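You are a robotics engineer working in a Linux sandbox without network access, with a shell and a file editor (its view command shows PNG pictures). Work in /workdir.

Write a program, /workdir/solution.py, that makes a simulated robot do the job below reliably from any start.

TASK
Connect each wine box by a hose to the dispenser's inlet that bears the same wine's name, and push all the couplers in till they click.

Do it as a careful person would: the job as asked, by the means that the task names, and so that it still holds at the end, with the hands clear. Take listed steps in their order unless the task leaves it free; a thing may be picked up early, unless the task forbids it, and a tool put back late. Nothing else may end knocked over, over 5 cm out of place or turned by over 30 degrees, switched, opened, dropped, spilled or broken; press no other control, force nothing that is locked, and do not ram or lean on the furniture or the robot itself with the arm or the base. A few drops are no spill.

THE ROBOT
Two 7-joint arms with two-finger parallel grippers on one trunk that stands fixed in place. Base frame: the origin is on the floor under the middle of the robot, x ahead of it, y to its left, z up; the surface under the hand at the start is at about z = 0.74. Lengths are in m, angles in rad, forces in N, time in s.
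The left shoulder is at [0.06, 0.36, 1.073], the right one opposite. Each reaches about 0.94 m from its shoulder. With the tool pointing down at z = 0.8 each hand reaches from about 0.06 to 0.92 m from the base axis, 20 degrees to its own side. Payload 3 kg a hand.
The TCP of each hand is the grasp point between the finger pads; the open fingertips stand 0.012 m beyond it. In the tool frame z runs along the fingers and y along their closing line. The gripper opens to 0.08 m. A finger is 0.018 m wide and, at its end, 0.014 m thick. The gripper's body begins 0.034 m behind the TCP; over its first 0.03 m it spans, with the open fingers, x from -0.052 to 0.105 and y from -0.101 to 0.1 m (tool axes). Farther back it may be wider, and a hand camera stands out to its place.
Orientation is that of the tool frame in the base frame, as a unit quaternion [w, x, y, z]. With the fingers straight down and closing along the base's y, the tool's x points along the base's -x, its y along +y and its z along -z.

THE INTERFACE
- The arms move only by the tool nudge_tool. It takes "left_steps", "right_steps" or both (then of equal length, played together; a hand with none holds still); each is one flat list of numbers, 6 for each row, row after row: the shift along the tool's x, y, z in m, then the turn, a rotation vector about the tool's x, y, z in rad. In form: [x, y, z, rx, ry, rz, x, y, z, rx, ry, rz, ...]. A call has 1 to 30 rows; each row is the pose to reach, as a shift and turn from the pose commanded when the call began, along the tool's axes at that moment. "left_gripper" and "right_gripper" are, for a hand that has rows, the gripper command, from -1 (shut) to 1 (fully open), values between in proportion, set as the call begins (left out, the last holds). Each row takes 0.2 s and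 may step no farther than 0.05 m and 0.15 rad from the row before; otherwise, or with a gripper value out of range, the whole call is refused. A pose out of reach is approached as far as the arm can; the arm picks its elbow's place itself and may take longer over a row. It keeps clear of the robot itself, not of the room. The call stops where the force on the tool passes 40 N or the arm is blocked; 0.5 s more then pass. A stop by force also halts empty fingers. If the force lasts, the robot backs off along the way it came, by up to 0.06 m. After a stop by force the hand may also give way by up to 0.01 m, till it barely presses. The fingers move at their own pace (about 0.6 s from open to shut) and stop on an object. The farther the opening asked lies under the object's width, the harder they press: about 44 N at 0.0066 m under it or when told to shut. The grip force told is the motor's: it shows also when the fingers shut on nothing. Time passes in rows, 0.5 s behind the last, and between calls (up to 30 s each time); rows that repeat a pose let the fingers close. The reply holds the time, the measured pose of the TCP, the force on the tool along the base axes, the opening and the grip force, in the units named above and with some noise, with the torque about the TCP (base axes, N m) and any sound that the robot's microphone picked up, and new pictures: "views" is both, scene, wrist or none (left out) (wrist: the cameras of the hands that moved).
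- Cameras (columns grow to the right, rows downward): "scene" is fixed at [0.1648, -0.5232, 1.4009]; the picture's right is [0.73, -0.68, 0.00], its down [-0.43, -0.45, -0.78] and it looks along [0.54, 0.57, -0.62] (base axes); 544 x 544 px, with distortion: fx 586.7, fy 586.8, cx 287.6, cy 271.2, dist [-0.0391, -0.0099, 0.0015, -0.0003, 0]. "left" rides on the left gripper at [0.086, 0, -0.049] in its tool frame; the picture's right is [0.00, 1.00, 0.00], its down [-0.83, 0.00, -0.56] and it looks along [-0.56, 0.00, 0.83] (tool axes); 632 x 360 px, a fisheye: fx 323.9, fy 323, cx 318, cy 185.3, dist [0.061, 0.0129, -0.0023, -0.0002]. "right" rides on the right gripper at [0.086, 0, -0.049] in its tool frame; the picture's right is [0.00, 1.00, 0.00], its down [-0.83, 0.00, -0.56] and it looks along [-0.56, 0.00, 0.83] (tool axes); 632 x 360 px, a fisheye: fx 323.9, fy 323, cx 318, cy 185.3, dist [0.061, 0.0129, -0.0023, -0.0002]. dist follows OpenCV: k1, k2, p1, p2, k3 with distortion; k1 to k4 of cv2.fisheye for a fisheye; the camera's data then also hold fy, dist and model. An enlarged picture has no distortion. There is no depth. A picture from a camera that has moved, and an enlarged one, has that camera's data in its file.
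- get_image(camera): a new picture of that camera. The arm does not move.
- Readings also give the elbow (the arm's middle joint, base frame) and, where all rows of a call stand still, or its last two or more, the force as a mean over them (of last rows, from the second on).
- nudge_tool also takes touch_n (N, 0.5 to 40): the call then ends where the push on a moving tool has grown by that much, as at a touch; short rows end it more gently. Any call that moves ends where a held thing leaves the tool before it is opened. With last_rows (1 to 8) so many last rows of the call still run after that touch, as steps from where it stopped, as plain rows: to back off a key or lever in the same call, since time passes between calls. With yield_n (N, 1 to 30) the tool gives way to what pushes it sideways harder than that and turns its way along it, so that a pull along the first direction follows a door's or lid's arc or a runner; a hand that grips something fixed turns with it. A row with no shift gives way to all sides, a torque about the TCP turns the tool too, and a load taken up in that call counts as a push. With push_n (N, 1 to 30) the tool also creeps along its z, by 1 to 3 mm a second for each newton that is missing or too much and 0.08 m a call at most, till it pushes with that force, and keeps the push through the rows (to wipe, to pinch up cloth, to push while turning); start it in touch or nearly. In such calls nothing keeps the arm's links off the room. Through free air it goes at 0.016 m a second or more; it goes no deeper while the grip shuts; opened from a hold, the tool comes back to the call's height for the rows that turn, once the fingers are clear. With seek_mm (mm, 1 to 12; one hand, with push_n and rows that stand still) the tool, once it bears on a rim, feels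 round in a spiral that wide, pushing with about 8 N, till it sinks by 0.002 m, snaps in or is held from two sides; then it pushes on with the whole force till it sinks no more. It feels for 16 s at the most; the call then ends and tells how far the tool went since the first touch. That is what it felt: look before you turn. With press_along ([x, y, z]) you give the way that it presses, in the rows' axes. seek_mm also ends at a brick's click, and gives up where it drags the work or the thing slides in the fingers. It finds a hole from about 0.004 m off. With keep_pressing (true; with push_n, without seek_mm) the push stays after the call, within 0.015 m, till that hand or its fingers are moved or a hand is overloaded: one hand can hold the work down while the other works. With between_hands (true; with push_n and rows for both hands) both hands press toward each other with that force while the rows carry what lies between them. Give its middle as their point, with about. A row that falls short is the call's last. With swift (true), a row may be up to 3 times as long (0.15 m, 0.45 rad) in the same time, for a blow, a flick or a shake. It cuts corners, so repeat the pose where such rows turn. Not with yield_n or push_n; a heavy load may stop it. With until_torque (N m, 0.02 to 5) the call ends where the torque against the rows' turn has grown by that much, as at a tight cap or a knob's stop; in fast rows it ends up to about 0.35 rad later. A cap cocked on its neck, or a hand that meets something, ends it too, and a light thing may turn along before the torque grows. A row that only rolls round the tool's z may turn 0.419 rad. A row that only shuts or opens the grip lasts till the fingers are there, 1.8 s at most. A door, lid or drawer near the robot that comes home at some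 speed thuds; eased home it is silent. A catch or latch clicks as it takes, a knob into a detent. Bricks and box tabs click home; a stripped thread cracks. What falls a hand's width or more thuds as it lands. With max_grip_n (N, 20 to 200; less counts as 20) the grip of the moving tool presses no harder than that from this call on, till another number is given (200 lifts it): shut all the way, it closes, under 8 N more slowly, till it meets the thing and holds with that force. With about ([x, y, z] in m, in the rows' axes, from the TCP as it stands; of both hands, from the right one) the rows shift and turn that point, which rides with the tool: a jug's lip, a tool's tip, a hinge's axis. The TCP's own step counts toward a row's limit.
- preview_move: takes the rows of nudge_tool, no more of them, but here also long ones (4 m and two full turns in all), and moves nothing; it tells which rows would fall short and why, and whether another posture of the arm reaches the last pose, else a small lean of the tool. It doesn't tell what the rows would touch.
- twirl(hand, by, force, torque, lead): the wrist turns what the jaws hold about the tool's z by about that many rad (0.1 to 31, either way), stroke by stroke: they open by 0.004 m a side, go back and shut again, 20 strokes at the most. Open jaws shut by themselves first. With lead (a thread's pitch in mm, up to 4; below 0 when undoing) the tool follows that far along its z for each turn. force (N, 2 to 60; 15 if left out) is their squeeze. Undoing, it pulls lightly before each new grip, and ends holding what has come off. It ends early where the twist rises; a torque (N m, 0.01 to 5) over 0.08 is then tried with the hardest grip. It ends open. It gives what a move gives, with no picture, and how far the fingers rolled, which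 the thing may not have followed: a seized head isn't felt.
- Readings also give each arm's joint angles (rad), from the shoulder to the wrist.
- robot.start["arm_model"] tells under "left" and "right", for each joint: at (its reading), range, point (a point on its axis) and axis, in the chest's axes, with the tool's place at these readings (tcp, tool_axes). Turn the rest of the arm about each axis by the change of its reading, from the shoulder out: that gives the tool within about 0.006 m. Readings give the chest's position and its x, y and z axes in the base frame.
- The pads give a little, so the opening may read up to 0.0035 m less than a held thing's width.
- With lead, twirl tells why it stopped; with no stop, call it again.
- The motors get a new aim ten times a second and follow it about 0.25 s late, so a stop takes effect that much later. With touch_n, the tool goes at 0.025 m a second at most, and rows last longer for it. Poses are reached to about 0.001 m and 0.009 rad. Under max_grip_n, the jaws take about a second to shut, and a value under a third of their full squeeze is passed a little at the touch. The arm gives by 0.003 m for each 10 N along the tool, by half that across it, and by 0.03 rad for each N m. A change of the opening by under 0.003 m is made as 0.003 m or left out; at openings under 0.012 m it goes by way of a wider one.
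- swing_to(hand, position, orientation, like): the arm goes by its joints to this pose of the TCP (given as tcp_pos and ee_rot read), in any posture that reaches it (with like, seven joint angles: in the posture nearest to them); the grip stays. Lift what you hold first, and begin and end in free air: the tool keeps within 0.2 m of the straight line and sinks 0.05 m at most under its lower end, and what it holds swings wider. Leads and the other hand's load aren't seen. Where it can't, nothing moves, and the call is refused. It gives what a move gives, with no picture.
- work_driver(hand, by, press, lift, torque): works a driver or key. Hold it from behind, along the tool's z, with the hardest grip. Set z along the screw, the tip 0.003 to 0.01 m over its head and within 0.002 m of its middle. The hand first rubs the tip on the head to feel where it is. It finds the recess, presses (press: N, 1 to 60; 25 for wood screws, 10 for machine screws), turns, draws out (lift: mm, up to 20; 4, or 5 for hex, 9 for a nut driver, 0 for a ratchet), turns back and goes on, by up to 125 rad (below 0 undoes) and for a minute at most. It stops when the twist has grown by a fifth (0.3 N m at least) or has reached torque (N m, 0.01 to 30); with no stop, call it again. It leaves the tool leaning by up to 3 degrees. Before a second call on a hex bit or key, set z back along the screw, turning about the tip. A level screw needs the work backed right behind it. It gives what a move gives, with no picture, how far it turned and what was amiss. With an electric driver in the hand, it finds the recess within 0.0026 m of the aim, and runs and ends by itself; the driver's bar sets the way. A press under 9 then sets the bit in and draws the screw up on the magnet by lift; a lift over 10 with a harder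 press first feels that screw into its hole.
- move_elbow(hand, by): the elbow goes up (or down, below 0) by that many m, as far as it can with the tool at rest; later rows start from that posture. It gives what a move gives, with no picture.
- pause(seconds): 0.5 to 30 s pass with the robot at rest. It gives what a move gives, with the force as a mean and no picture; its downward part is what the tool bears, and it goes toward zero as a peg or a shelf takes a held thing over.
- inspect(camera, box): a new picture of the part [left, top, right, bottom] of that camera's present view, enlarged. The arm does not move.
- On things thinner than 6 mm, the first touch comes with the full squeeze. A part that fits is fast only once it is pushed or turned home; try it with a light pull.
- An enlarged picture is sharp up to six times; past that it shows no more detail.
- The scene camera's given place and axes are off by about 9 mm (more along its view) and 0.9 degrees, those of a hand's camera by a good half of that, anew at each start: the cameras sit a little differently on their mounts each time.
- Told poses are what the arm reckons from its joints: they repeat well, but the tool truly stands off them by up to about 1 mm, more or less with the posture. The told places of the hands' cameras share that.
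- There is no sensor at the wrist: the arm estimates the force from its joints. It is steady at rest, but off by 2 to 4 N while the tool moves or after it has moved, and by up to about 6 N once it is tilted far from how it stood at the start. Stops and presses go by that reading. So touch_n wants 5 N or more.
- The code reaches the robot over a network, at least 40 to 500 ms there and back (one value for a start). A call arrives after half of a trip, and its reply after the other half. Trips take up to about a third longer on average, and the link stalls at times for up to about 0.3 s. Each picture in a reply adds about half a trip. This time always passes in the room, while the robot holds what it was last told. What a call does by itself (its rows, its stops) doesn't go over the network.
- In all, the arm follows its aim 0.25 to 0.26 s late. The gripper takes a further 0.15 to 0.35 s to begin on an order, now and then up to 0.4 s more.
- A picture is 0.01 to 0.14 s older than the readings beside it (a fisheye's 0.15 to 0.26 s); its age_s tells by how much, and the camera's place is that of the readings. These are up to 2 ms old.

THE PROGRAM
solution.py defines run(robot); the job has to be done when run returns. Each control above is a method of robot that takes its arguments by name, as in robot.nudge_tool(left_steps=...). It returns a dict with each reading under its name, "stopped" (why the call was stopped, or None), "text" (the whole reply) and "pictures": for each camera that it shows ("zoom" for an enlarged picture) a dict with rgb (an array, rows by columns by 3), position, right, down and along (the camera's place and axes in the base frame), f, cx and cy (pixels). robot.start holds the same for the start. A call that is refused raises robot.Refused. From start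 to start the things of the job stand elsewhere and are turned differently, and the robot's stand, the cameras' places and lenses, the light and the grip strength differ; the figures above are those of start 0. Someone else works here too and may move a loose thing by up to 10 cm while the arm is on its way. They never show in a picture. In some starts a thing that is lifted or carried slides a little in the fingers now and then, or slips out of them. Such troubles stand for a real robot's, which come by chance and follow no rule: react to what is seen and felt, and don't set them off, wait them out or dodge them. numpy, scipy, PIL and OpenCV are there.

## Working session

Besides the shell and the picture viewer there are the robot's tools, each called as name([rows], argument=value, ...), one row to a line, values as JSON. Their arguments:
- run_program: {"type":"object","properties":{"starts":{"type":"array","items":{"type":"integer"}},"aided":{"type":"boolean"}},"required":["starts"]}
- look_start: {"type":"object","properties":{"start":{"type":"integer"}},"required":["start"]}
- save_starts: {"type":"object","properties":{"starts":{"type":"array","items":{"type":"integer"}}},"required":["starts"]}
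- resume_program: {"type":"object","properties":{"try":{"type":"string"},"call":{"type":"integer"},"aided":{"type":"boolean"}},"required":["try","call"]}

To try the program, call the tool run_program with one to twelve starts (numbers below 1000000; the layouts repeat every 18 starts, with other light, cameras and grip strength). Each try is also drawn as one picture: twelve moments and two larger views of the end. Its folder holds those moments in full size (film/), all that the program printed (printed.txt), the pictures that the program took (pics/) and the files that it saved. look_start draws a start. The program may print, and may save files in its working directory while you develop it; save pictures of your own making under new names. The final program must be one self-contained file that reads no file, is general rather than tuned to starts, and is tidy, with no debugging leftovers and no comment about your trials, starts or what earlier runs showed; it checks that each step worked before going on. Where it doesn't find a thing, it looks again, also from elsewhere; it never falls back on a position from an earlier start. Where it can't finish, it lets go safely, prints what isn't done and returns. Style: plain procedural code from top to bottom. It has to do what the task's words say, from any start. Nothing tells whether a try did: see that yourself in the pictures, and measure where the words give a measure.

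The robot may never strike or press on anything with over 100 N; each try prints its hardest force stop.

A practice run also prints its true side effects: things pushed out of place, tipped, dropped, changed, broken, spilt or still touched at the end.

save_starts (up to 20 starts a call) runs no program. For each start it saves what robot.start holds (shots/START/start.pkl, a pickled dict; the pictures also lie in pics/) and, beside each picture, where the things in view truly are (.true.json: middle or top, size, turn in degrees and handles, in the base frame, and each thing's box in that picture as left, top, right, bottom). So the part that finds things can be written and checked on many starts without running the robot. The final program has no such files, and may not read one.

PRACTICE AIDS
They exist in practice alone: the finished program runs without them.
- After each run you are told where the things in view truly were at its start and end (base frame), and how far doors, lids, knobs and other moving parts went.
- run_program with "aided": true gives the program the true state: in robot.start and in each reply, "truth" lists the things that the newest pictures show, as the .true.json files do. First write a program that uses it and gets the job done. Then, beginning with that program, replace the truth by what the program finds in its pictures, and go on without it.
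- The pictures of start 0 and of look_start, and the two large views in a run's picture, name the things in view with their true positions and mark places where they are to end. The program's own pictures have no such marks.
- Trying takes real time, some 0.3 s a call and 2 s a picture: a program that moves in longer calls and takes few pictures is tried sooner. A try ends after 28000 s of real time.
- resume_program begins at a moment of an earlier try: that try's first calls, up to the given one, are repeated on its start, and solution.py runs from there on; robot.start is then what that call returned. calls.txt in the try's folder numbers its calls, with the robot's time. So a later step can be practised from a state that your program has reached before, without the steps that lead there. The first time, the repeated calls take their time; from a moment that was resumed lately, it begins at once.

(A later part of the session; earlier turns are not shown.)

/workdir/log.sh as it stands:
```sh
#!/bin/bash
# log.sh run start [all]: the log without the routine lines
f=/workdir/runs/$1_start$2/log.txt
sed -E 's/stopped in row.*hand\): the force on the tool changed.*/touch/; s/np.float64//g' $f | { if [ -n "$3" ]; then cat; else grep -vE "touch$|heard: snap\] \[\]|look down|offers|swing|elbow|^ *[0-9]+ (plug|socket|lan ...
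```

```bash
cd /workdir; W=150 ./log.sh 022 14 all | grep -vE "touch$|heard: snap\] \[\]|landed|ease" | head -120
```

```text
   15 swing left [-0.244 -0.005 0.375 2.4 -1.4 0.080 -1.7] [-1.4 0.836 1.7 2.4 -1.8 0.822 -1.7]
   15 swing right [-0.180 -0.012 0.316 2.4 -1.3 0.091 -1.7] [-1.4 0.836 1.7 2.4 -1.8 0.829 -1.7]
   99 === pair [0.085 -0.184]
   99 offers [(-18.8 [69 -23]) (-18.6 [68 21]) (-17.8 [71 36]) (-17.6 [63 26]) (-17.4 [64 -38]) (-15.6 [58 -33]) (-15.4 [56 -21]) (-15.1 [56 38])]
  105 look down right [0.689 -0.234 -92.0] found [0.688 -0.234 -92.0]
  105 grasp right [0.685 -0.229 0.756 -82.0 35.0 0.000] gap 0.034 cost 0.839
  114 grip right tip [32.9 -0.704 -8.1] way [0.621 -0.503] match 0.636 free 18.7 gap 16.4
  119 drawn to [0.663 -0.251] moved [[0.708 0.329 86.0]] length [0.581]
  122 drawn to [0.643 -0.272] moved [[0.708 0.305 83.0]] length [0.581]
  126 look down left [0.708 0.305 83.0] found [0.708 0.303 83.0]
  126 grasp left [0.703 0.299 0.756 53.0 35.0 0.000] gap 0.045 cost 1.6
  135 grip left tip [31.0 0.261 -9.2] way [0.397 -0.272] match 0.654 free 16.8 gap 16.4
  145 plug left [0.789 0.085 0.790] roll 0 room 0.023
  147 grip left tip [30.8 0.026 -8.6] way [0.520 -0.278] match 0.621 free 16.5 gap 16.4
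  147 socket [0.788 0.085 0.790] 0.040 by [-1.1 -0.273 0.232] 0.040 sharp 0.596
  154 slid -5.0 [2.3 -0.700 -0.900]
  157 push {'push_n': 28, 'yield_n': 3} short -13.6 [-0.362 34.8 -0.007] [-28.2 2.0 -1.3] heard: snap
  167 plug right [0.790 -0.184 0.790] roll 0 room 0.020
  169 grip right tip [32.6 -0.984 -8.1] way [-0.232 -0.193] match 0.657 free 18.4 gap 16.4
  169 socket [0.790 -0.184 0.790] -0.881 by [-0.365 -0.218 0.235] 0.119 sharp 0.638
  176 slid -4.3 [1.4 1.3 -0.100]
  179 push {'push_n': 28, 'yield_n': 3} short -13.4 [-0.506 34.8 -0.082] [-29.3 -2.5 -0.100] heard: snap
  186 elbow right [-1.6 0.374 1.4 2.5 -1.6 0.197 -1.8] [-1.6 0.623 1.5 2.5 -1.7 0.426 -1.9]
  190 === pair [0.404 0.015]
  190 offers [(-17.6 [63 21]) (-17.4 [64 -38]) (-17.2 [62 26]) (-15.6 [58 -33]) (-15.4 [56 -21]) (-15.1 [56 38])]
  196 look down left [0.631 0.215 96.0] found [0.631 0.214 96.0]
  196 grasp left [0.632 0.209 0.756 96.0 35.0 0.000] gap 0.045 cost 0.450
  210 grip left tip [30.0 -2.8 -14.5] way [-3.3 -12.3] match 0.410 free 17.6 gap 19.1
  215 drawn to [0.610 0.230] moved [[0.589 -0.306 -95.0] [0.644 -0.351 -90.0]] length [0.537 0.582]
  217 drawn to [0.595 0.257] moved [[0.594 -0.280 -95.0] [0.646 -0.323 -86.0]] length [0.537 0.582]
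  220 drawn to [0.585 0.284] moved [[0.597 -0.252 -90.0] [0.647 -0.294 -84.0]] length [0.537 0.581]
  222 drawn to [0.577 0.313] moved [[0.599 -0.222 -90.0] [0.644 -0.264 -84.0]] length [0.536 0.580]
  224 drawn to [0.572 0.343] moved [[0.641 -0.234 -82.0] [0.599 -0.192 -88.0]] length [0.581 0.536]
  226 drawn to [0.568 0.373] moved [[0.638 -0.204 -82.0]] length [0.580]
  231 look down right [0.638 -0.204 -82.0] found [0.638 -0.204 -82.0]
  231 grasp right [0.637 -0.199 0.756 -77.0 35.0 0.000] gap 0.034 cost 0.431
  240 grip right tip [32.1 -1.1 -8.3] way [0.836 -0.207] match 0.618 free 17.9 gap 16.4
  250 plug right [0.790 0.015 0.790] roll 0 room 0.017
  251 grip right tip [31.5 -0.395 -8.6] way [0.270 -0.279] match 0.630 free 17.2 gap 16.4
  251 socket [0.789 0.014 0.791] 0.033 by [-0.253 -0.578 0.944] 0.033 sharp 0.605
  258 slid -4.4 [-5.8 -2.1 -0.200]
  261 push {'push_n': 28, 'yield_n': 3} short -13.9 [-0.179 35.2 -0.184] [-28.1 -1.5 -1.4] heard: snap
  268 elbow left [-0.967 0.815 0.789 2.0 -2.0 0.279 -1.7] [-1.2 1.0 1.0 2.1 -2.0 0.476 -1.9]
  272 plug left [0.789 0.404 0.790] roll 0 room 0.023
  274 grip left tip [33.0 -2.4 -7.5] way [-1.4 0.231] match 0.583 free 18.8 gap 19.8
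  274 socket [0.790 0.406 0.790] -0.004 by [0.399 1.2 -0.434] -0.004 sharp 0.606
  280 slid -6.9 [1.5 1.0 -1.6]
  284 push {'push_n': 28, 'yield_n': 3} short -19.6 [0.474 33.6 1.2] [-27.2 0.700 0.300] 
  289 again left [0.755 0.408 0.798] [[0.743 0.423 38.0] [0.748 0.478 58.0] [0.564 0.376 89.0]]
  292 look down left [0.743 0.423 38.0] found [0.742 0.422 38.0]
  292 grasp left [0.735 0.424 0.756 38.0 35.0 0.000] gap 0.060 cost 0.935
  302 grip left tip [30.3 -0.406 -7.6] way [-0.185 -4.8] match 0.589 free 16.2 gap 16.9
  307 plug left [0.790 0.406 0.790] roll 0 room 0.019
  309 grip left tip [30.4 -0.325 -6.9] way [0.186 -5.2] match 0.576 free 16.2 gap 16.7
  309 socket [0.790 0.405 0.789] 0.086 by [0.289 -0.231 -0.095] 0.090 sharp 0.679
  315 slid 1.2 [0.700 -1.0 -1.5]
  317 plug left [0.790 0.405 0.789] roll 0 room 0.018
  318 grip left tip [31.9 -0.938 -1.4] way [-0.625 -2.9] match 0.686 free 17.5 gap 17.6
  318 socket [0.790 0.405 0.790] 0.053 by [-0.076 -0.079 0.230] -0.033 sharp 0.640
  326 slid -5.5 [3.2 0.800 -2.1]
  329 push {'push_n': 28, 'yield_n': 3} short -13.1 [0.508 37.6 0.069] [-27.7 2.0 1.0] heard: snap
  333 elbow left [-1.0 0.864 0.948 1.9 -1.7 0.382 -2.1] [-1.1 1.0 1.1 1.9 -1.8 0.565 -2.1]
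  336 elbow right [-1.5 0.286 1.3 2.5 -1.6 0.120 -1.8] [-1.6 0.560 1.5 2.5 -1.7 0.368 -1.9]
  339 swing right [-1.4 0.471 1.6 2.4 -1.6 0.510 -1.6] [-1.4 0.834 1.7 2.4 -1.8 0.827 -1.7]
  342 === pair [-0.055 -0.313]
  342 offers [(-16.5 [58 -6]) (-15.7 [56 -21]) (-15.1 [56 38])]
  347    ! right [[0.583 -0.048 0.918 -77.3 35.6 -0.169]]  [] [right hand out of reach, approached as far as the arm can: row 13 (row 13: the arm woul
  347 look down right [0.582 -0.064 -89.0] found [0.583 -0.065 -87.0]
  347 grasp right [0.583 -0.061 0.756 -97.0 35.0 0.000] gap 0.060 cost 0.711
  357 grip right tip [30.8 -1.3 -11.2] way [-0.117 -10.1] match 0.402 free 17.5 gap 16.7
  362 drawn to [0.576 -0.090] moved [[0.748 0.461 54.0]] length [0.577]
  365 drawn to [0.571 -0.119] moved [] length []
  367 drawn to [0.568 -0.150] moved [[0.719 0.409 71.0]] length [0.579]
  370 drawn to [0.566 -0.180] moved [[0.712 0.381 71.0]] length [0.580]
  373 look down left [0.712 0.381 71.0] found [0.711 0.377 69.0]
  373 grasp left [0.704 0.375 0.756 49.0 35.0 0.000] gap 0.060 cost 1.2
  382 grip left tip [26.2 0.453 -17.6] way [3.8 -15.0] match 0.367 free 15.0 gap 16.4
  382 lay down left [0.650 0.427 60.0]
  394 look down left [0.649 0.409 60.0] found [0.648 0.398 73.0]
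  394 grasp left [0.647 0.394 0.756 68.0 35.0 0.000] gap 0.060 cost 0.628
  403 grip left tip [32.9 -1.0 -8.5] way [-1.2 -0.010] match 0.630 free 18.7 gap 16.4
  413    ! left [[0.691 -0.042 0.823 0.824 36.1 1.4]] stopped in row 1 (left hand): the force on the tool passed its limit a [] []
  413 lay down left [0.670 -0.042 0.824]
  418    ! left [[0.683 -0.026 0.820 2.0 37.1 1.4]]  [] [left hand out of reach, approached as far as the arm can: row 1 (row 1: the arm can't take th
  420    ! left [[0.675 -0.031 0.894 2.4 36.2 1.0]] stopped in row 1 (left hand): the force on the tool passed its limit a [] []
  421    ! left [[0.671 -0.023 0.917 1.1 35.1 -0.345]] stopped in row 3 (left hand): the force on the tool passed its limit a [] []
  421 again left [0.683 -0.026 0.824] [[0.695 0.085 39.0]]
  424 look down left [0.695 0.085 39.0] found None
  424 lay down right [0.670 -0.376 4.0]
  424 elbow right [-1.0 0.878 0.880 2.0 -2.0 0.326 -1.8] [-1.2 1.0 1.0 2.1 -2.0 0.492 -1.9]
  433    ! right [[0.665 -0.376 0.904 4.1 35.1 0.029]]  [heard: thud, thud] []
  436 === pair [-0.055 -0.313]
  436 offers [(-19.7 [69 9]) (-19.6 [72 37]) (-18.2 [67 -43])]
  440 look down left [0.693 0.088 32.0] found None
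  446 === pair [-0.055 -0.313]
  446 offers [(-19.6 [72 37]) (-18.2 [67 -43]) (-16.7 [69 9])]
  450 look down left [0.716 0.373 19.0] found [0.699 0.350 22.0]
  452 look down left [0.699 0.350 22.0] found [0.704 0.355 22.0]
  452 grasp left [0.700 0.353 0.756 22.0 35.0 0.000] gap 0.027 cost 0.270
  462 look down left [0.704 0.355 22.0] found [0.702 0.354 20.0]
  462 grasp left [0.698 0.353 0.756 20.0 35.0 0.000] gap 0.027 cost 0.270
  472 look down left [0.702 0.354 20.0] found [0.703 0.354 21.0]
  472 grasp left [0.699 0.353 0.756 21.0 35.0 0.000] gap 0.027 cost 0.270
  477    ! left [[0.699 0.353 0.780 20.7 35.2 -0.035]] stopped in row 2 (left hand): the force on the tool passed its limit a [] []
  481 look down left [0.703 0.354 21.0] found [0.703 0.355 22.0]
  481 grasp left [0.699 0.353 0.756 22.0 35.0 0.000] gap 0.027 cost 0.270
  490 swing left [-1.4 0.494 1.6 2.4 -1.7 0.525 -1.6] [-1.4 0.831 1.7 2.4 -1.8 0.820 -1.7]
  493 === pair [-0.055 -0.313]
  493 offers [(-18.2 [67 -43]) (-16.7 [69 9]) (-16.6 [72 37])]
  498 look down right [0.673 -0.427 -60.0] found [0.672 -0.424 -58.0]
  498 grasp right [0.669 -0.421 0.756 -58.0 35.0 0.000] gap 0.027 cost 0.270
  507 grip right tip [31.5 -1.0 -7.4] way [0.161 0.037] match 0.636 free 17.3 gap 16.6
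  512 drawn to [0.648 -0.443] moved [] length []
  515 drawn to [0.626 -0.464] moved [] length []
  517 drawn to [0.606 -0.486] moved [] length []
  519 drawn to [0.593 -0.513] moved [[0.695 0.032 54.0]] length [0.555]
  522 drawn to [0.583 -0.541] moved [[0.684 0.008 51.0]] length [0.557]
  526 look down left [0.684 0.008 51.0] found None
  526 lay down right [0.583 -0.541 -58.4]
  537 swing right [-1.4 0.297 1.6 2.4 -1.6 0.356 -1.6] [-1.4 0.829 1.7 2.4 -1.8 0.826 -1.7]
```

```bash
cd /workdir; W=150 ./log.sh 022 3 all | grep -vE "touch$|heard: snap\] \[\]|landed|ease|elbow|swing" | sed -n '22,75p'; grep -h "arm woul" runs/022_start14/log.txt | head -1 | cut -c100-
```

```text
  227 plug right [0.791 -0.175 0.790] roll 0 room 0.024
  229 grip right tip [34.6 -1.1 -12.4] way [-1.0 -6.9] match 0.595 free 21.2 gap 16.5
  229 socket [0.790 -0.176 0.790] 0.134 by [-1.0 -0.451 0.423] 0.134 sharp 0.583
  237 slid -4.4 [-1.5 1.4 1.0]
  240 push {'push_n': 28, 'yield_n': 3} short -13.2 [0.872 41.7 0.036] [-29.0 -1.8 2.7] heard: snap
  254 === pair [0.420 0.014]
  254 offers [(-18.2 [67 -21]) (-17.3 [64 40]) (-16.4 [60 -30]) (-16.1 [60 29]) (-15.5 [57 37]) (-15.4 [69 -20])]
  260 look down right [0.670 -0.208 -65.0] found [0.670 -0.207 -65.0]
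  260 grasp right [0.675 -0.200 0.756 -65.0 35.0 0.000] gap 0.080 cost 1.0
  273 grip gap 0.034
  273 lay down right [0.640 -0.267 -60.0]
  285    ! right [[0.617 -0.228 0.906 -59.8 34.9 -0.063]]  [heard: thud] []
  285 look down right [0.637 -0.264 -60.0] found [0.630 -0.298 -71.0]
  287 look down right [0.630 -0.298 -71.0] found [0.631 -0.297 -71.0]
  287 grasp right [0.629 -0.293 0.756 -56.0 35.0 0.000] gap 0.080 cost 1.2
  301 grip gap 0.034
  301 lay down right [0.670 -0.337 -75.0]
  313    ! right [[0.658 -0.293 0.905 -75.0 35.0 -0.143]]  [heard: thud] []
  313 look down right [0.669 -0.334 -75.0] found [0.686 -0.382 -78.0]
  315 look down right [0.686 -0.382 -78.0] found [0.685 -0.381 -77.0]
  315 grasp right [0.678 -0.378 0.756 -77.0 35.0 0.000] gap 0.060 cost 0.800
  330 grip gap 0.034
  330 lay down right [0.630 -0.411 -75.0]
  342    ! right [[0.619 -0.367 0.905 -75.4 35.1 0.155]]  [heard: thud] []
  342 look down right [0.629 -0.407 -75.0] found [0.633 -0.447 -86.0]
  344 look down right [0.633 -0.447 -86.0] found [0.633 -0.446 -84.0]
  344 grasp right [0.627 -0.442 0.756 -84.0 35.0 0.000] gap 0.060 cost 0.800
  358 grip gap 0.034
  358 lay down right [0.680 -0.476 -90.0]
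  368 lay down right [0.670 -0.472 -90.2]
  384 === pair [0.420 0.014]
  384 offers [(-17.0 [60 12]) (-16.8 [61 29]) (-15.9 [56 8]) (-15.9 [58 -31])]
  391 look down left [0.602 0.116 95.0] found [0.603 0.118 93.0]
  391 grasp left [0.603 0.113 0.756 88.0 35.0 0.000] gap 0.045 cost 0.478
  406 grip left tip [33.4 -0.820 -6.4] way [-0.118 1.2] match 0.638 free 19.1 gap 18.2
  412 drawn to [0.590 0.141] moved [[0.616 0.118 79.0]] length [0.034]
  414 drawn to [0.581 0.169] moved [] length []
  417 drawn to [0.575 0.199] moved [[0.637 0.137 66.0]] length [0.088]
  420 drawn to [0.570 0.228] moved [[0.542 -0.183 -96.0]] length [0.412]
  422 drawn to [0.567 0.258] moved [] length []
  425 drawn to [0.565 0.288] moved [[0.534 -0.120 -98.0]] length [0.409]
  428 drawn to [0.563 0.317] moved [[0.534 -0.091 -99.0]] length [0.409]
  433    ! right [[0.539 -0.051 0.905 -98.8 35.5 0.102]]  [heard: thud, thud] []
  433 look down right [0.534 -0.091 -99.0] found [0.537 -0.091 -96.0]
  433 grasp right [0.537 -0.086 0.761 -91.0 35.0 0.000] gap 0.045 cost 3.5
  440    ! right [[0.538 -0.086 0.762 -91.0 34.9 -0.197]]  [heard: thud] []
  444 grip right tip [30.7 -1.5 -14.2] way [-2.8 -3.7] match 0.517 free 17.1 gap 16.5
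  455 plug right [0.790 0.014 0.790] roll 0 room 0.019
  457 grip right tip [31.3 -2.4 -14.0] way [-3.2 -3.7] match 0.536 free 17.7 gap 16.5
  457 socket [0.789 0.014 0.791] 0.008 by [-0.416 -0.137 1.2] 0.008 sharp 0.577
  465 slid -4.2 [-3.5 2.9 2.7]
  469 push {'push_n': 28, 'yield_n': 3} short -13.6 [2.6 36.4 -0.133] [-26.2 -1.9 3.4] heard: snap
  480 plug left [0.784 0.420 0.790] roll -12 room 0.013
  482 grip gap 0.004
as far as the arm can: row 13 (row 13: the arm would meet the other arm; s]
```

```bash
cd /workdir && ls && wc -l src/*.py && cat src/a_head.py src/e_motion.py src/f_room.py
```

```text
__pycache__
build.sh
dev
log.sh
pics
runs
shots
solution.py
src
start0
v
   40 src/a_head.py
   80 src/b_camera.py
  160 src/c_sockets.py
   99 src/d_couplers.py
  120 src/e_motion.py
  110 src/f_room.py
  135 src/g_boxes.py
  256 src/h_hoses.py
   22 src/z_main.py
 1022 total
"""Connect each wine box to the dispenser's inlet of the same wine.

The hand cameras are calibrated on the sockets, and boxes and inlets are paired by their names.
The boxes are eased back against the rail, which then takes the push.  For each hose, one hand
takes a coupler and draws it along until the other end shows itself by following; the other hand
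takes that end, and each coupler is lined up by sight and pushed in till it clicks.

Lengths are in m and angles in degrees.  A hand's stance is [x, y, z, yaw, lean, roll].
"""
import itertools

import cv2
import numpy as np
from scipy import ndimage
from scipy.optimize import least_squares, linear_sum_assignment, minimize
from scipy.spatial.transform import Rotation

SIDE = {"left": 1, "right": -1}
OTHER = {"left": "right", "right": "left"}
UP = np.array([0.0, 0.0, 1.0])
SHOULDER = np.array([0.06, 0.36, 1.073])
ELBOW_OUT = [-1.3, 0.9, 1.5, 2.43, -1.85, 0.9, -1.7]  # joint angles that keep the wrist well bent

# Sizes of the things.
TABLE = 0.74
SOCKET_Z = TABLE + 0.05
RING_RADIUS = 0.01105
BOX_DEPTH, BOX_WIDTH, BOX_HEIGHT = 0.17, 0.10, 0.135
DISPENSER_HEIGHT = 0.095
BODY_RADIUS, BODY_LENGTH = 0.009, 0.03
PIN_RADIUS, PIN_LENGTH = 0.0034, 0.013
HOSE_LENGTH = 0.55
WINES = 4

# A coupler is held with the fingers leaning forward, the TCP behind and above its body's middle.
LEAN, GRIP_BACK, GRIP_RISE = 35, 0.0045, 0.0075
NOMINAL_GRIP = np.array([0.0223, 0, 0.0248]), np.array([0.819, 0, 0.574])  # the pin's tip and way in the tool's axes

# Heights of the TCP: over the boxes, and with a hose in tow.
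HIGH, LOW = TABLE + 0.165, TABLE + 0.085


# ---------------------------------------------------------------- moving and looking

def hand_axes(yaw, lean, roll):
    """Tool axes with the camera side toward yaw, the fingers leaning that way, rolled about that heading."""
    angles = np.stack(np.broadcast_arrays(yaw, roll, np.negative(lean)), -1)
    return Rotation.from_euler("ZXY", angles, degrees=True).as_matrix() @ np.diag([1.0, -1.0, -1.0])


def stance_of(hand, place, axes):
    yaw, roll, lean = Rotation.from_matrix(axes @ np.diag([1.0, -1.0, -1.0])).as_euler("ZXY", degrees=True)
    return np.array([*place, wrap(yaw - 90 * SIDE[hand]) + 90 * SIDE[hand], -lean, roll])


def tool(world, hand):
    w, x, y, z = world["now"][hand + "_ee_rot"]
    return np.array(world["now"][hand + "_tcp_pos"], float), Rotation.from_quat([x, y, z, w]).as_matrix()


def stance(world, hand):
    return stance_of(hand, *tool(world, hand))


def nudge(world, rows, **options):
    """Play rows ({hand: rows}) and keep the readings and what was heard."""
    steps = {hand + "_steps": [float(v) for v in np.ravel(own)] for hand, own in rows.items()}
    reply = world["robot"].nudge_tool(**steps, **options)
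    world["now"] = {**world["now"], **reply}
    world["heard"] += " ".join(line for line in reply["text"].splitlines() if line.startswith("heard"))
    trace(world, rows, options, reply)  #D
    return reply


def move(world, goals, step=0.04, turn=7, still=0, **options):
    """Go straight to these stances ({hand: stance}); tell whether nothing stopped the way."""
    starts = {hand: stance(world, hand) for hand in goals}
    ways = {hand: np.asarray(goals[hand]) - starts[hand] for hand in goals}
    count = int(max(max(np.linalg.norm(way[:3]) / step, np.abs(way[3:]).sum() / turn) for way in ways.values())) + 1
    shares = np.r_[np.arange(1, count + 1) / count, np.ones(still)]
    for part in np.array_split(shares, (len(shares) - 1) // 30 + 1):
        rows = {}
        for hand in goals:
            place, axes = tool(world, hand)
            path = starts[hand] + np.outer(part, ways[hand])
            turns = Rotation.from_matrix(axes.T @ hand_axes(*path[:, 3:].T)).as_rotvec()
            rows[hand] = np.hstack([(path[:, :3] - place) @ axes, turns])
        if nudge(world, rows, **options)["stopped"]:
            return False
        if any(np.linalg.norm(tool(world, hand)[0] - (starts[hand] + part[-1] * ways[hand])[:3]) > 0.012 for hand in goals):
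            return False
    return True


def shift(world, hand, by, **options):
    return move(world, {hand: stance(world, hand) + [*by, 0, 0, 0]}, **options)


def rise(world, hand, height):
    """Go straight up to this height, unless the hand is there already."""
    place, _ = tool(world, hand)
    return place[2] > height - 0.003 or shift(world, hand, (height - place[2]) * UP)


def at_level(goal, height):
    return np.r_[goal[:2], height, goal[3:]]


def bend_wrist(world, hand):
    """Lower the elbow outward before the wrist gets so straight that it would flip over."""
    joints = world["now"][hand + "_joint angles"]
    if 0 < joints[5] < 0.4 and joints[4] < -1:
        world["now"] = {**world["now"], **world["robot"].move_elbow(hand=hand, by=-0.04)}
        say("elbow", hand, np.array(joints), np.array(world["now"][hand + "_joint angles"]))  #D


def reset_posture(world, hand):
    """Swing an empty arm that stands high in free air to its best posture, with the hand ending where it is."""
    now = world["now"]
    if now[hand + "_joint angles"][5] < 0.55 and now[hand + "_tcp_pos"][2] > HIGH + 0.06:
        reply = world["robot"].swing_to(hand=hand, position=list(now[hand + "_tcp_pos"]), orientation=list(now[hand + "_ee_rot"]), like=ELBOW_OUT)
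        world["now"] = {**now, **reply}
        say("swing", hand, np.array(now[hand + "_joint angles"]), np.array(world["now"][hand + "_joint angles"]))  #D


def hover(world, goals, **options):
    """Take empty hands to these stances by a way that leads over the boxes."""
    for hand in goals:
        rise(world, hand, HIGH)
        bend_wrist(world, hand)
    return move(world, goals, **options)


def set_fingers(world, hand, gap):
    nudge(world, {hand: np.zeros(6)}, **{hand + "_gripper": gap / 0.04 - 1})


def finger_gap(world, hand):
    return world["now"][hand + "_finger_gap"]


def holds(world, hand):
    return finger_gap(world, hand) > 0.003 and world["now"][hand + "_grasp_force"] > 8


def look(world, hand):
    picture = world["robot"].get_image(camera=hand)["pictures"][hand]
    return make_view(picture, hand, world["mount"][hand])


def look_closer(world, view, point, half):
    """An enlarged picture round this point, from the camera that took the view."""
    height, width = view["rgb"].shape[:2]
    u, v = np.clip(project(view, point), half, [width - half, height - half]).astype(int).tolist()
    reply = world["robot"].inspect(camera=view["hand"], box=[u - half, v - half, u + half, v + half])
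    return make_view(reply["pictures"]["zoom"], view["hand"], world["mount"][view["hand"]])


def mirrored(hand, x, y, z, yaw, lean):
    return np.array([x, SIDE[hand] * y, z, SIDE[hand] * yaw, lean, 0])


# ---------------------------------------------------------------- room for the hand

def hand_hull(stances, gaps=None):
    """Points on the outside of the gripper in these stances; with gaps, on its opened fingers too."""
    bar = np.linspace(-0.101, 0.101, 13)
    body = [(x, y, z) for half, z in ((0.017, -0.034), (0.025, -0.07), (0.025, -0.11)) for x in (-half, half) for y in bar]
    body += [(x, y, z) for x, z in ((-0.052, -0.046), (-0.052, -0.084)) for y in (-0.025, -0.008, 0.008, 0.025)]
    body += [(x, y, z) for x, z in ((0.0965, -0.052), (0.112, -0.071), (0.077, -0.065)) for y in (-0.013, 0.013)]
    points = np.broadcast_to(body, (len(stances), len(body), 3))
    if gaps is not None:
        finger = [(x, y, z) for x, z in ((0.009, 0.012), (0, 0.012), (-0.009, 0.012), (-0.009, 0)) for y in (0, 0.007, 0.014)]
        finger = np.array(finger + [(-0.011, 0.026, -0.02), (0.011, 0.026, -0.02)]) + np.reshape(gaps, (-1, 1, 1)) * [0, 0.5, 0]
        points = np.concatenate([points, finger, finger * [1, -1, 1]], 1)
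    return stances[:, None, :3] + points @ hand_axes(*stances[:, 3:].T).transpose(0, 2, 1)


def standing_blocks(sockets):
    """The boxes, the dispenser and the plugged couplers, as (place, yaw, near end, far end, half width, top)."""
    blocks = [(s["place"], s["yaw"], 0, BOX_DEPTH, BOX_WIDTH / 2, TABLE + (BOX_HEIGHT if s["box"] else DISPENSER_HEIGHT)) for s in sockets]
    return blocks + [(s["place"], s["yaw"], -0.05, 0, BODY_RADIUS, SOCKET_Z + BODY_RADIUS) for s in sockets if s["filled"]]


def lying_blocks(couplers):
    places = [(np.r_[pose[:2], 0], pose[2]) for pose in couplers]
    bodies = [(*place, -BODY_LENGTH / 2, BODY_LENGTH / 2, BODY_RADIUS, TABLE + 2 * BODY_RADIUS) for place in places]
    return bodies + [(*place, -0.025, 0.028, PIN_RADIUS, TABLE + BODY_RADIUS + PIN_RADIUS) for place in places]


def clearance(points, blocks):
    """How far each set of points keeps from the blocks; below nought where it enters one."""
    least = np.full(points.shape[:-2], 1.0)
    for place, yaw, near, far, half, top in blocks:
        ahead, left = (points - place) @ heading(yaw), (points - place) @ heading(yaw + 90)
        outside = np.maximum(np.maximum(near - ahead, ahead - far), np.maximum(np.abs(left) - half, points[..., 2] - top))
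        least = np.minimum(least, outside.min(-1))
    return least


def spare_reach(hand, stances):
    """How much farther the arm could stretch in these stances; below nought where it falls short."""
    along = hand_axes(*np.moveaxis(stances[..., 3:], -1, 0))[..., 2]
    wrist = stances[..., :3] - 0.207 * along - SHOULDER * [1, SIDE[hand], 1]
    axial = (wrist * along).sum(-1)
    spare = 0.71 - np.hypot(axial, np.linalg.norm(wrist - axial[..., None] * along, axis=-1) - 0.088)
    return np.where(np.abs(SIDE[hand] * stances[..., 3] - 50) <= 95, spare, -1)


def plan_grasp(world, hand, pose, couplers, view=None):
    """The best stance and opening to take a coupler, with its cost; None where there is no room.

    The hand lines up with the coupler where it can, else it comes askew and its fingers turn the
    coupler as they shut.  With a view, the fingers also keep off the hoses.
    """
    choices = itertools.product(range(-65, 66, 5), (25, LEAN, 42), (0.023, 0.027, 0.034, 0.045, 0.06, 0.08), (-0.005, 0, 0.005), (0, 0.005))
    twist, lean, gaps, aside, rise = np.array(list(choices)).T
    yaws = wrap(pose[2] + twist - 90 * SIDE[hand]) + 90 * SIDE[hand]
    places = on_table(pose, np.full_like(aside, -GRIP_BACK), aside * gaps / 0.05) + np.outer(GRIP_RISE + rise, UP)
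    stances = np.column_stack([places, yaws, lean, 0 * lean])
    cost = (twist / 30) ** 2 + np.abs(lean - LEAN) / 20 + 10 * gaps + 40 * np.abs(aside) + 400 * rise
    fit = (spare_reach(hand, stances) > 0) & (gaps * np.cos(np.radians(twist)) > 0.02 + 0.015 * np.abs(np.sin(np.radians(twist))))
    stances, gaps, rise, cost = stances[fit], gaps[fit], rise[fit], cost[fit]
    hull = hand_hull(stances, gaps)
    room = np.minimum(clearance(hull, standing_blocks(world["sockets"])) - 0.003,
                      clearance(hull, lying_blocks([c for c in couplers if apart(c, pose) < 0.12])) - 0.001)
    cost += 200 * np.maximum(0.003 - room, 0) + 100 * (room < 0)
    if view and len(cost):
        ahead, left = (np.ravel(grid) for grid in np.meshgrid(np.linspace(-0.005, 0.008, 5), np.linspace(0, 0.014, 6)))
        pads = [on_table(stances[:, [0, 1, 3]], ahead, side * left) + side * gaps[:, None, None] / 2 * heading(stances[:, 3:4] + 90) for side in (-1, 1)]
        cost += np.where(rise > 0, 2, 20) * on_hose(view, np.concatenate(pads, 1)).mean(1)
    if not (cost < 100).any():
        return None
    best = cost.argmin()
    return {"stance": stances[best], "gap": gaps[best], "cost": cost[best]}


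def on_hose(view, points):
    """Which of these points over the table have a hose or a coupler at them."""
    values, _ = sample(view, points * [1, 1, 0] + (TABLE + 0.005) * UP, tints(view))
    return (values[..., 0] > 0.3) & (values[..., 2] > 0.2)


def free_spot(world, hand, view, near):
    """A pose near this one, on bare table, where a coupler can be taken with the hand in line."""
    grid = itertools.product(np.arange(0.57, 0.69, 0.01), np.arange(-0.08, 0.081, 0.01), range(0, 91, 15))
    poses = np.array([(x, near[1] + y, SIDE[hand] * yaw) for x, y, yaw in grid])
    stances = np.column_stack([on_table(poses, np.zeros(1), np.zeros(1))[:, 0] + GRIP_RISE * UP, poses[:, 2], np.outer(np.ones(len(poses)), [LEAN, 0])])
    room = np.minimum(clearance(hand_hull(stances, np.full(len(poses), 0.04)), standing_blocks(world["sockets"])), spare_reach(hand, stances))
    ahead, left = (np.ravel(grid) for grid in np.meshgrid(np.arange(-0.03, 0.031, 0.004), np.arange(-0.032, 0.033, 0.004)))
    cost = 30 * on_hose(view, on_table(poses, ahead, left)).mean(1) + 100 * np.maximum(0.02 - room, 0)
    cost += 10 * np.hypot(*(poses - near)[:, :2].T) + np.abs(wrap(poses[:, 2] - near[2])) / 60
    return poses[cost.argmin()]


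def line_up(hand, socket, grip, short, roll):
    """The stance that sets the held pin on the socket's axis, with its tip this far short of the mouth."""
    tip, way = grip
    righting = Rotation.align_vectors([hand_axes(0, LEAN, 0)[0]], [way])[0].as_matrix()
    axes = hand_axes(socket["yaw"], LEAN, roll) @ righting
    return stance_of(hand, socket["place"] - short * heading(socket["yaw"]) - axes @ tip, axes)


def plug_room(sockets, hand, socket, grip=NOMINAL_GRIP):
    """The roll about the pin that suits this socket best, and the room that the hand then has."""
    rolls = np.arange(-21, 22, 3)
    stances = np.array([line_up(hand, socket, grip, -PIN_LENGTH, roll) for roll in rolls])
    room = clearance(hand_hull(stances), standing_blocks(sockets))
    best = np.argmax(np.minimum(room, 0.012) + 3 * np.minimum(spare_reach(hand, stances), 0.004) - 0.0001 * np.abs(rolls))
    return rolls[best], room[best]
```

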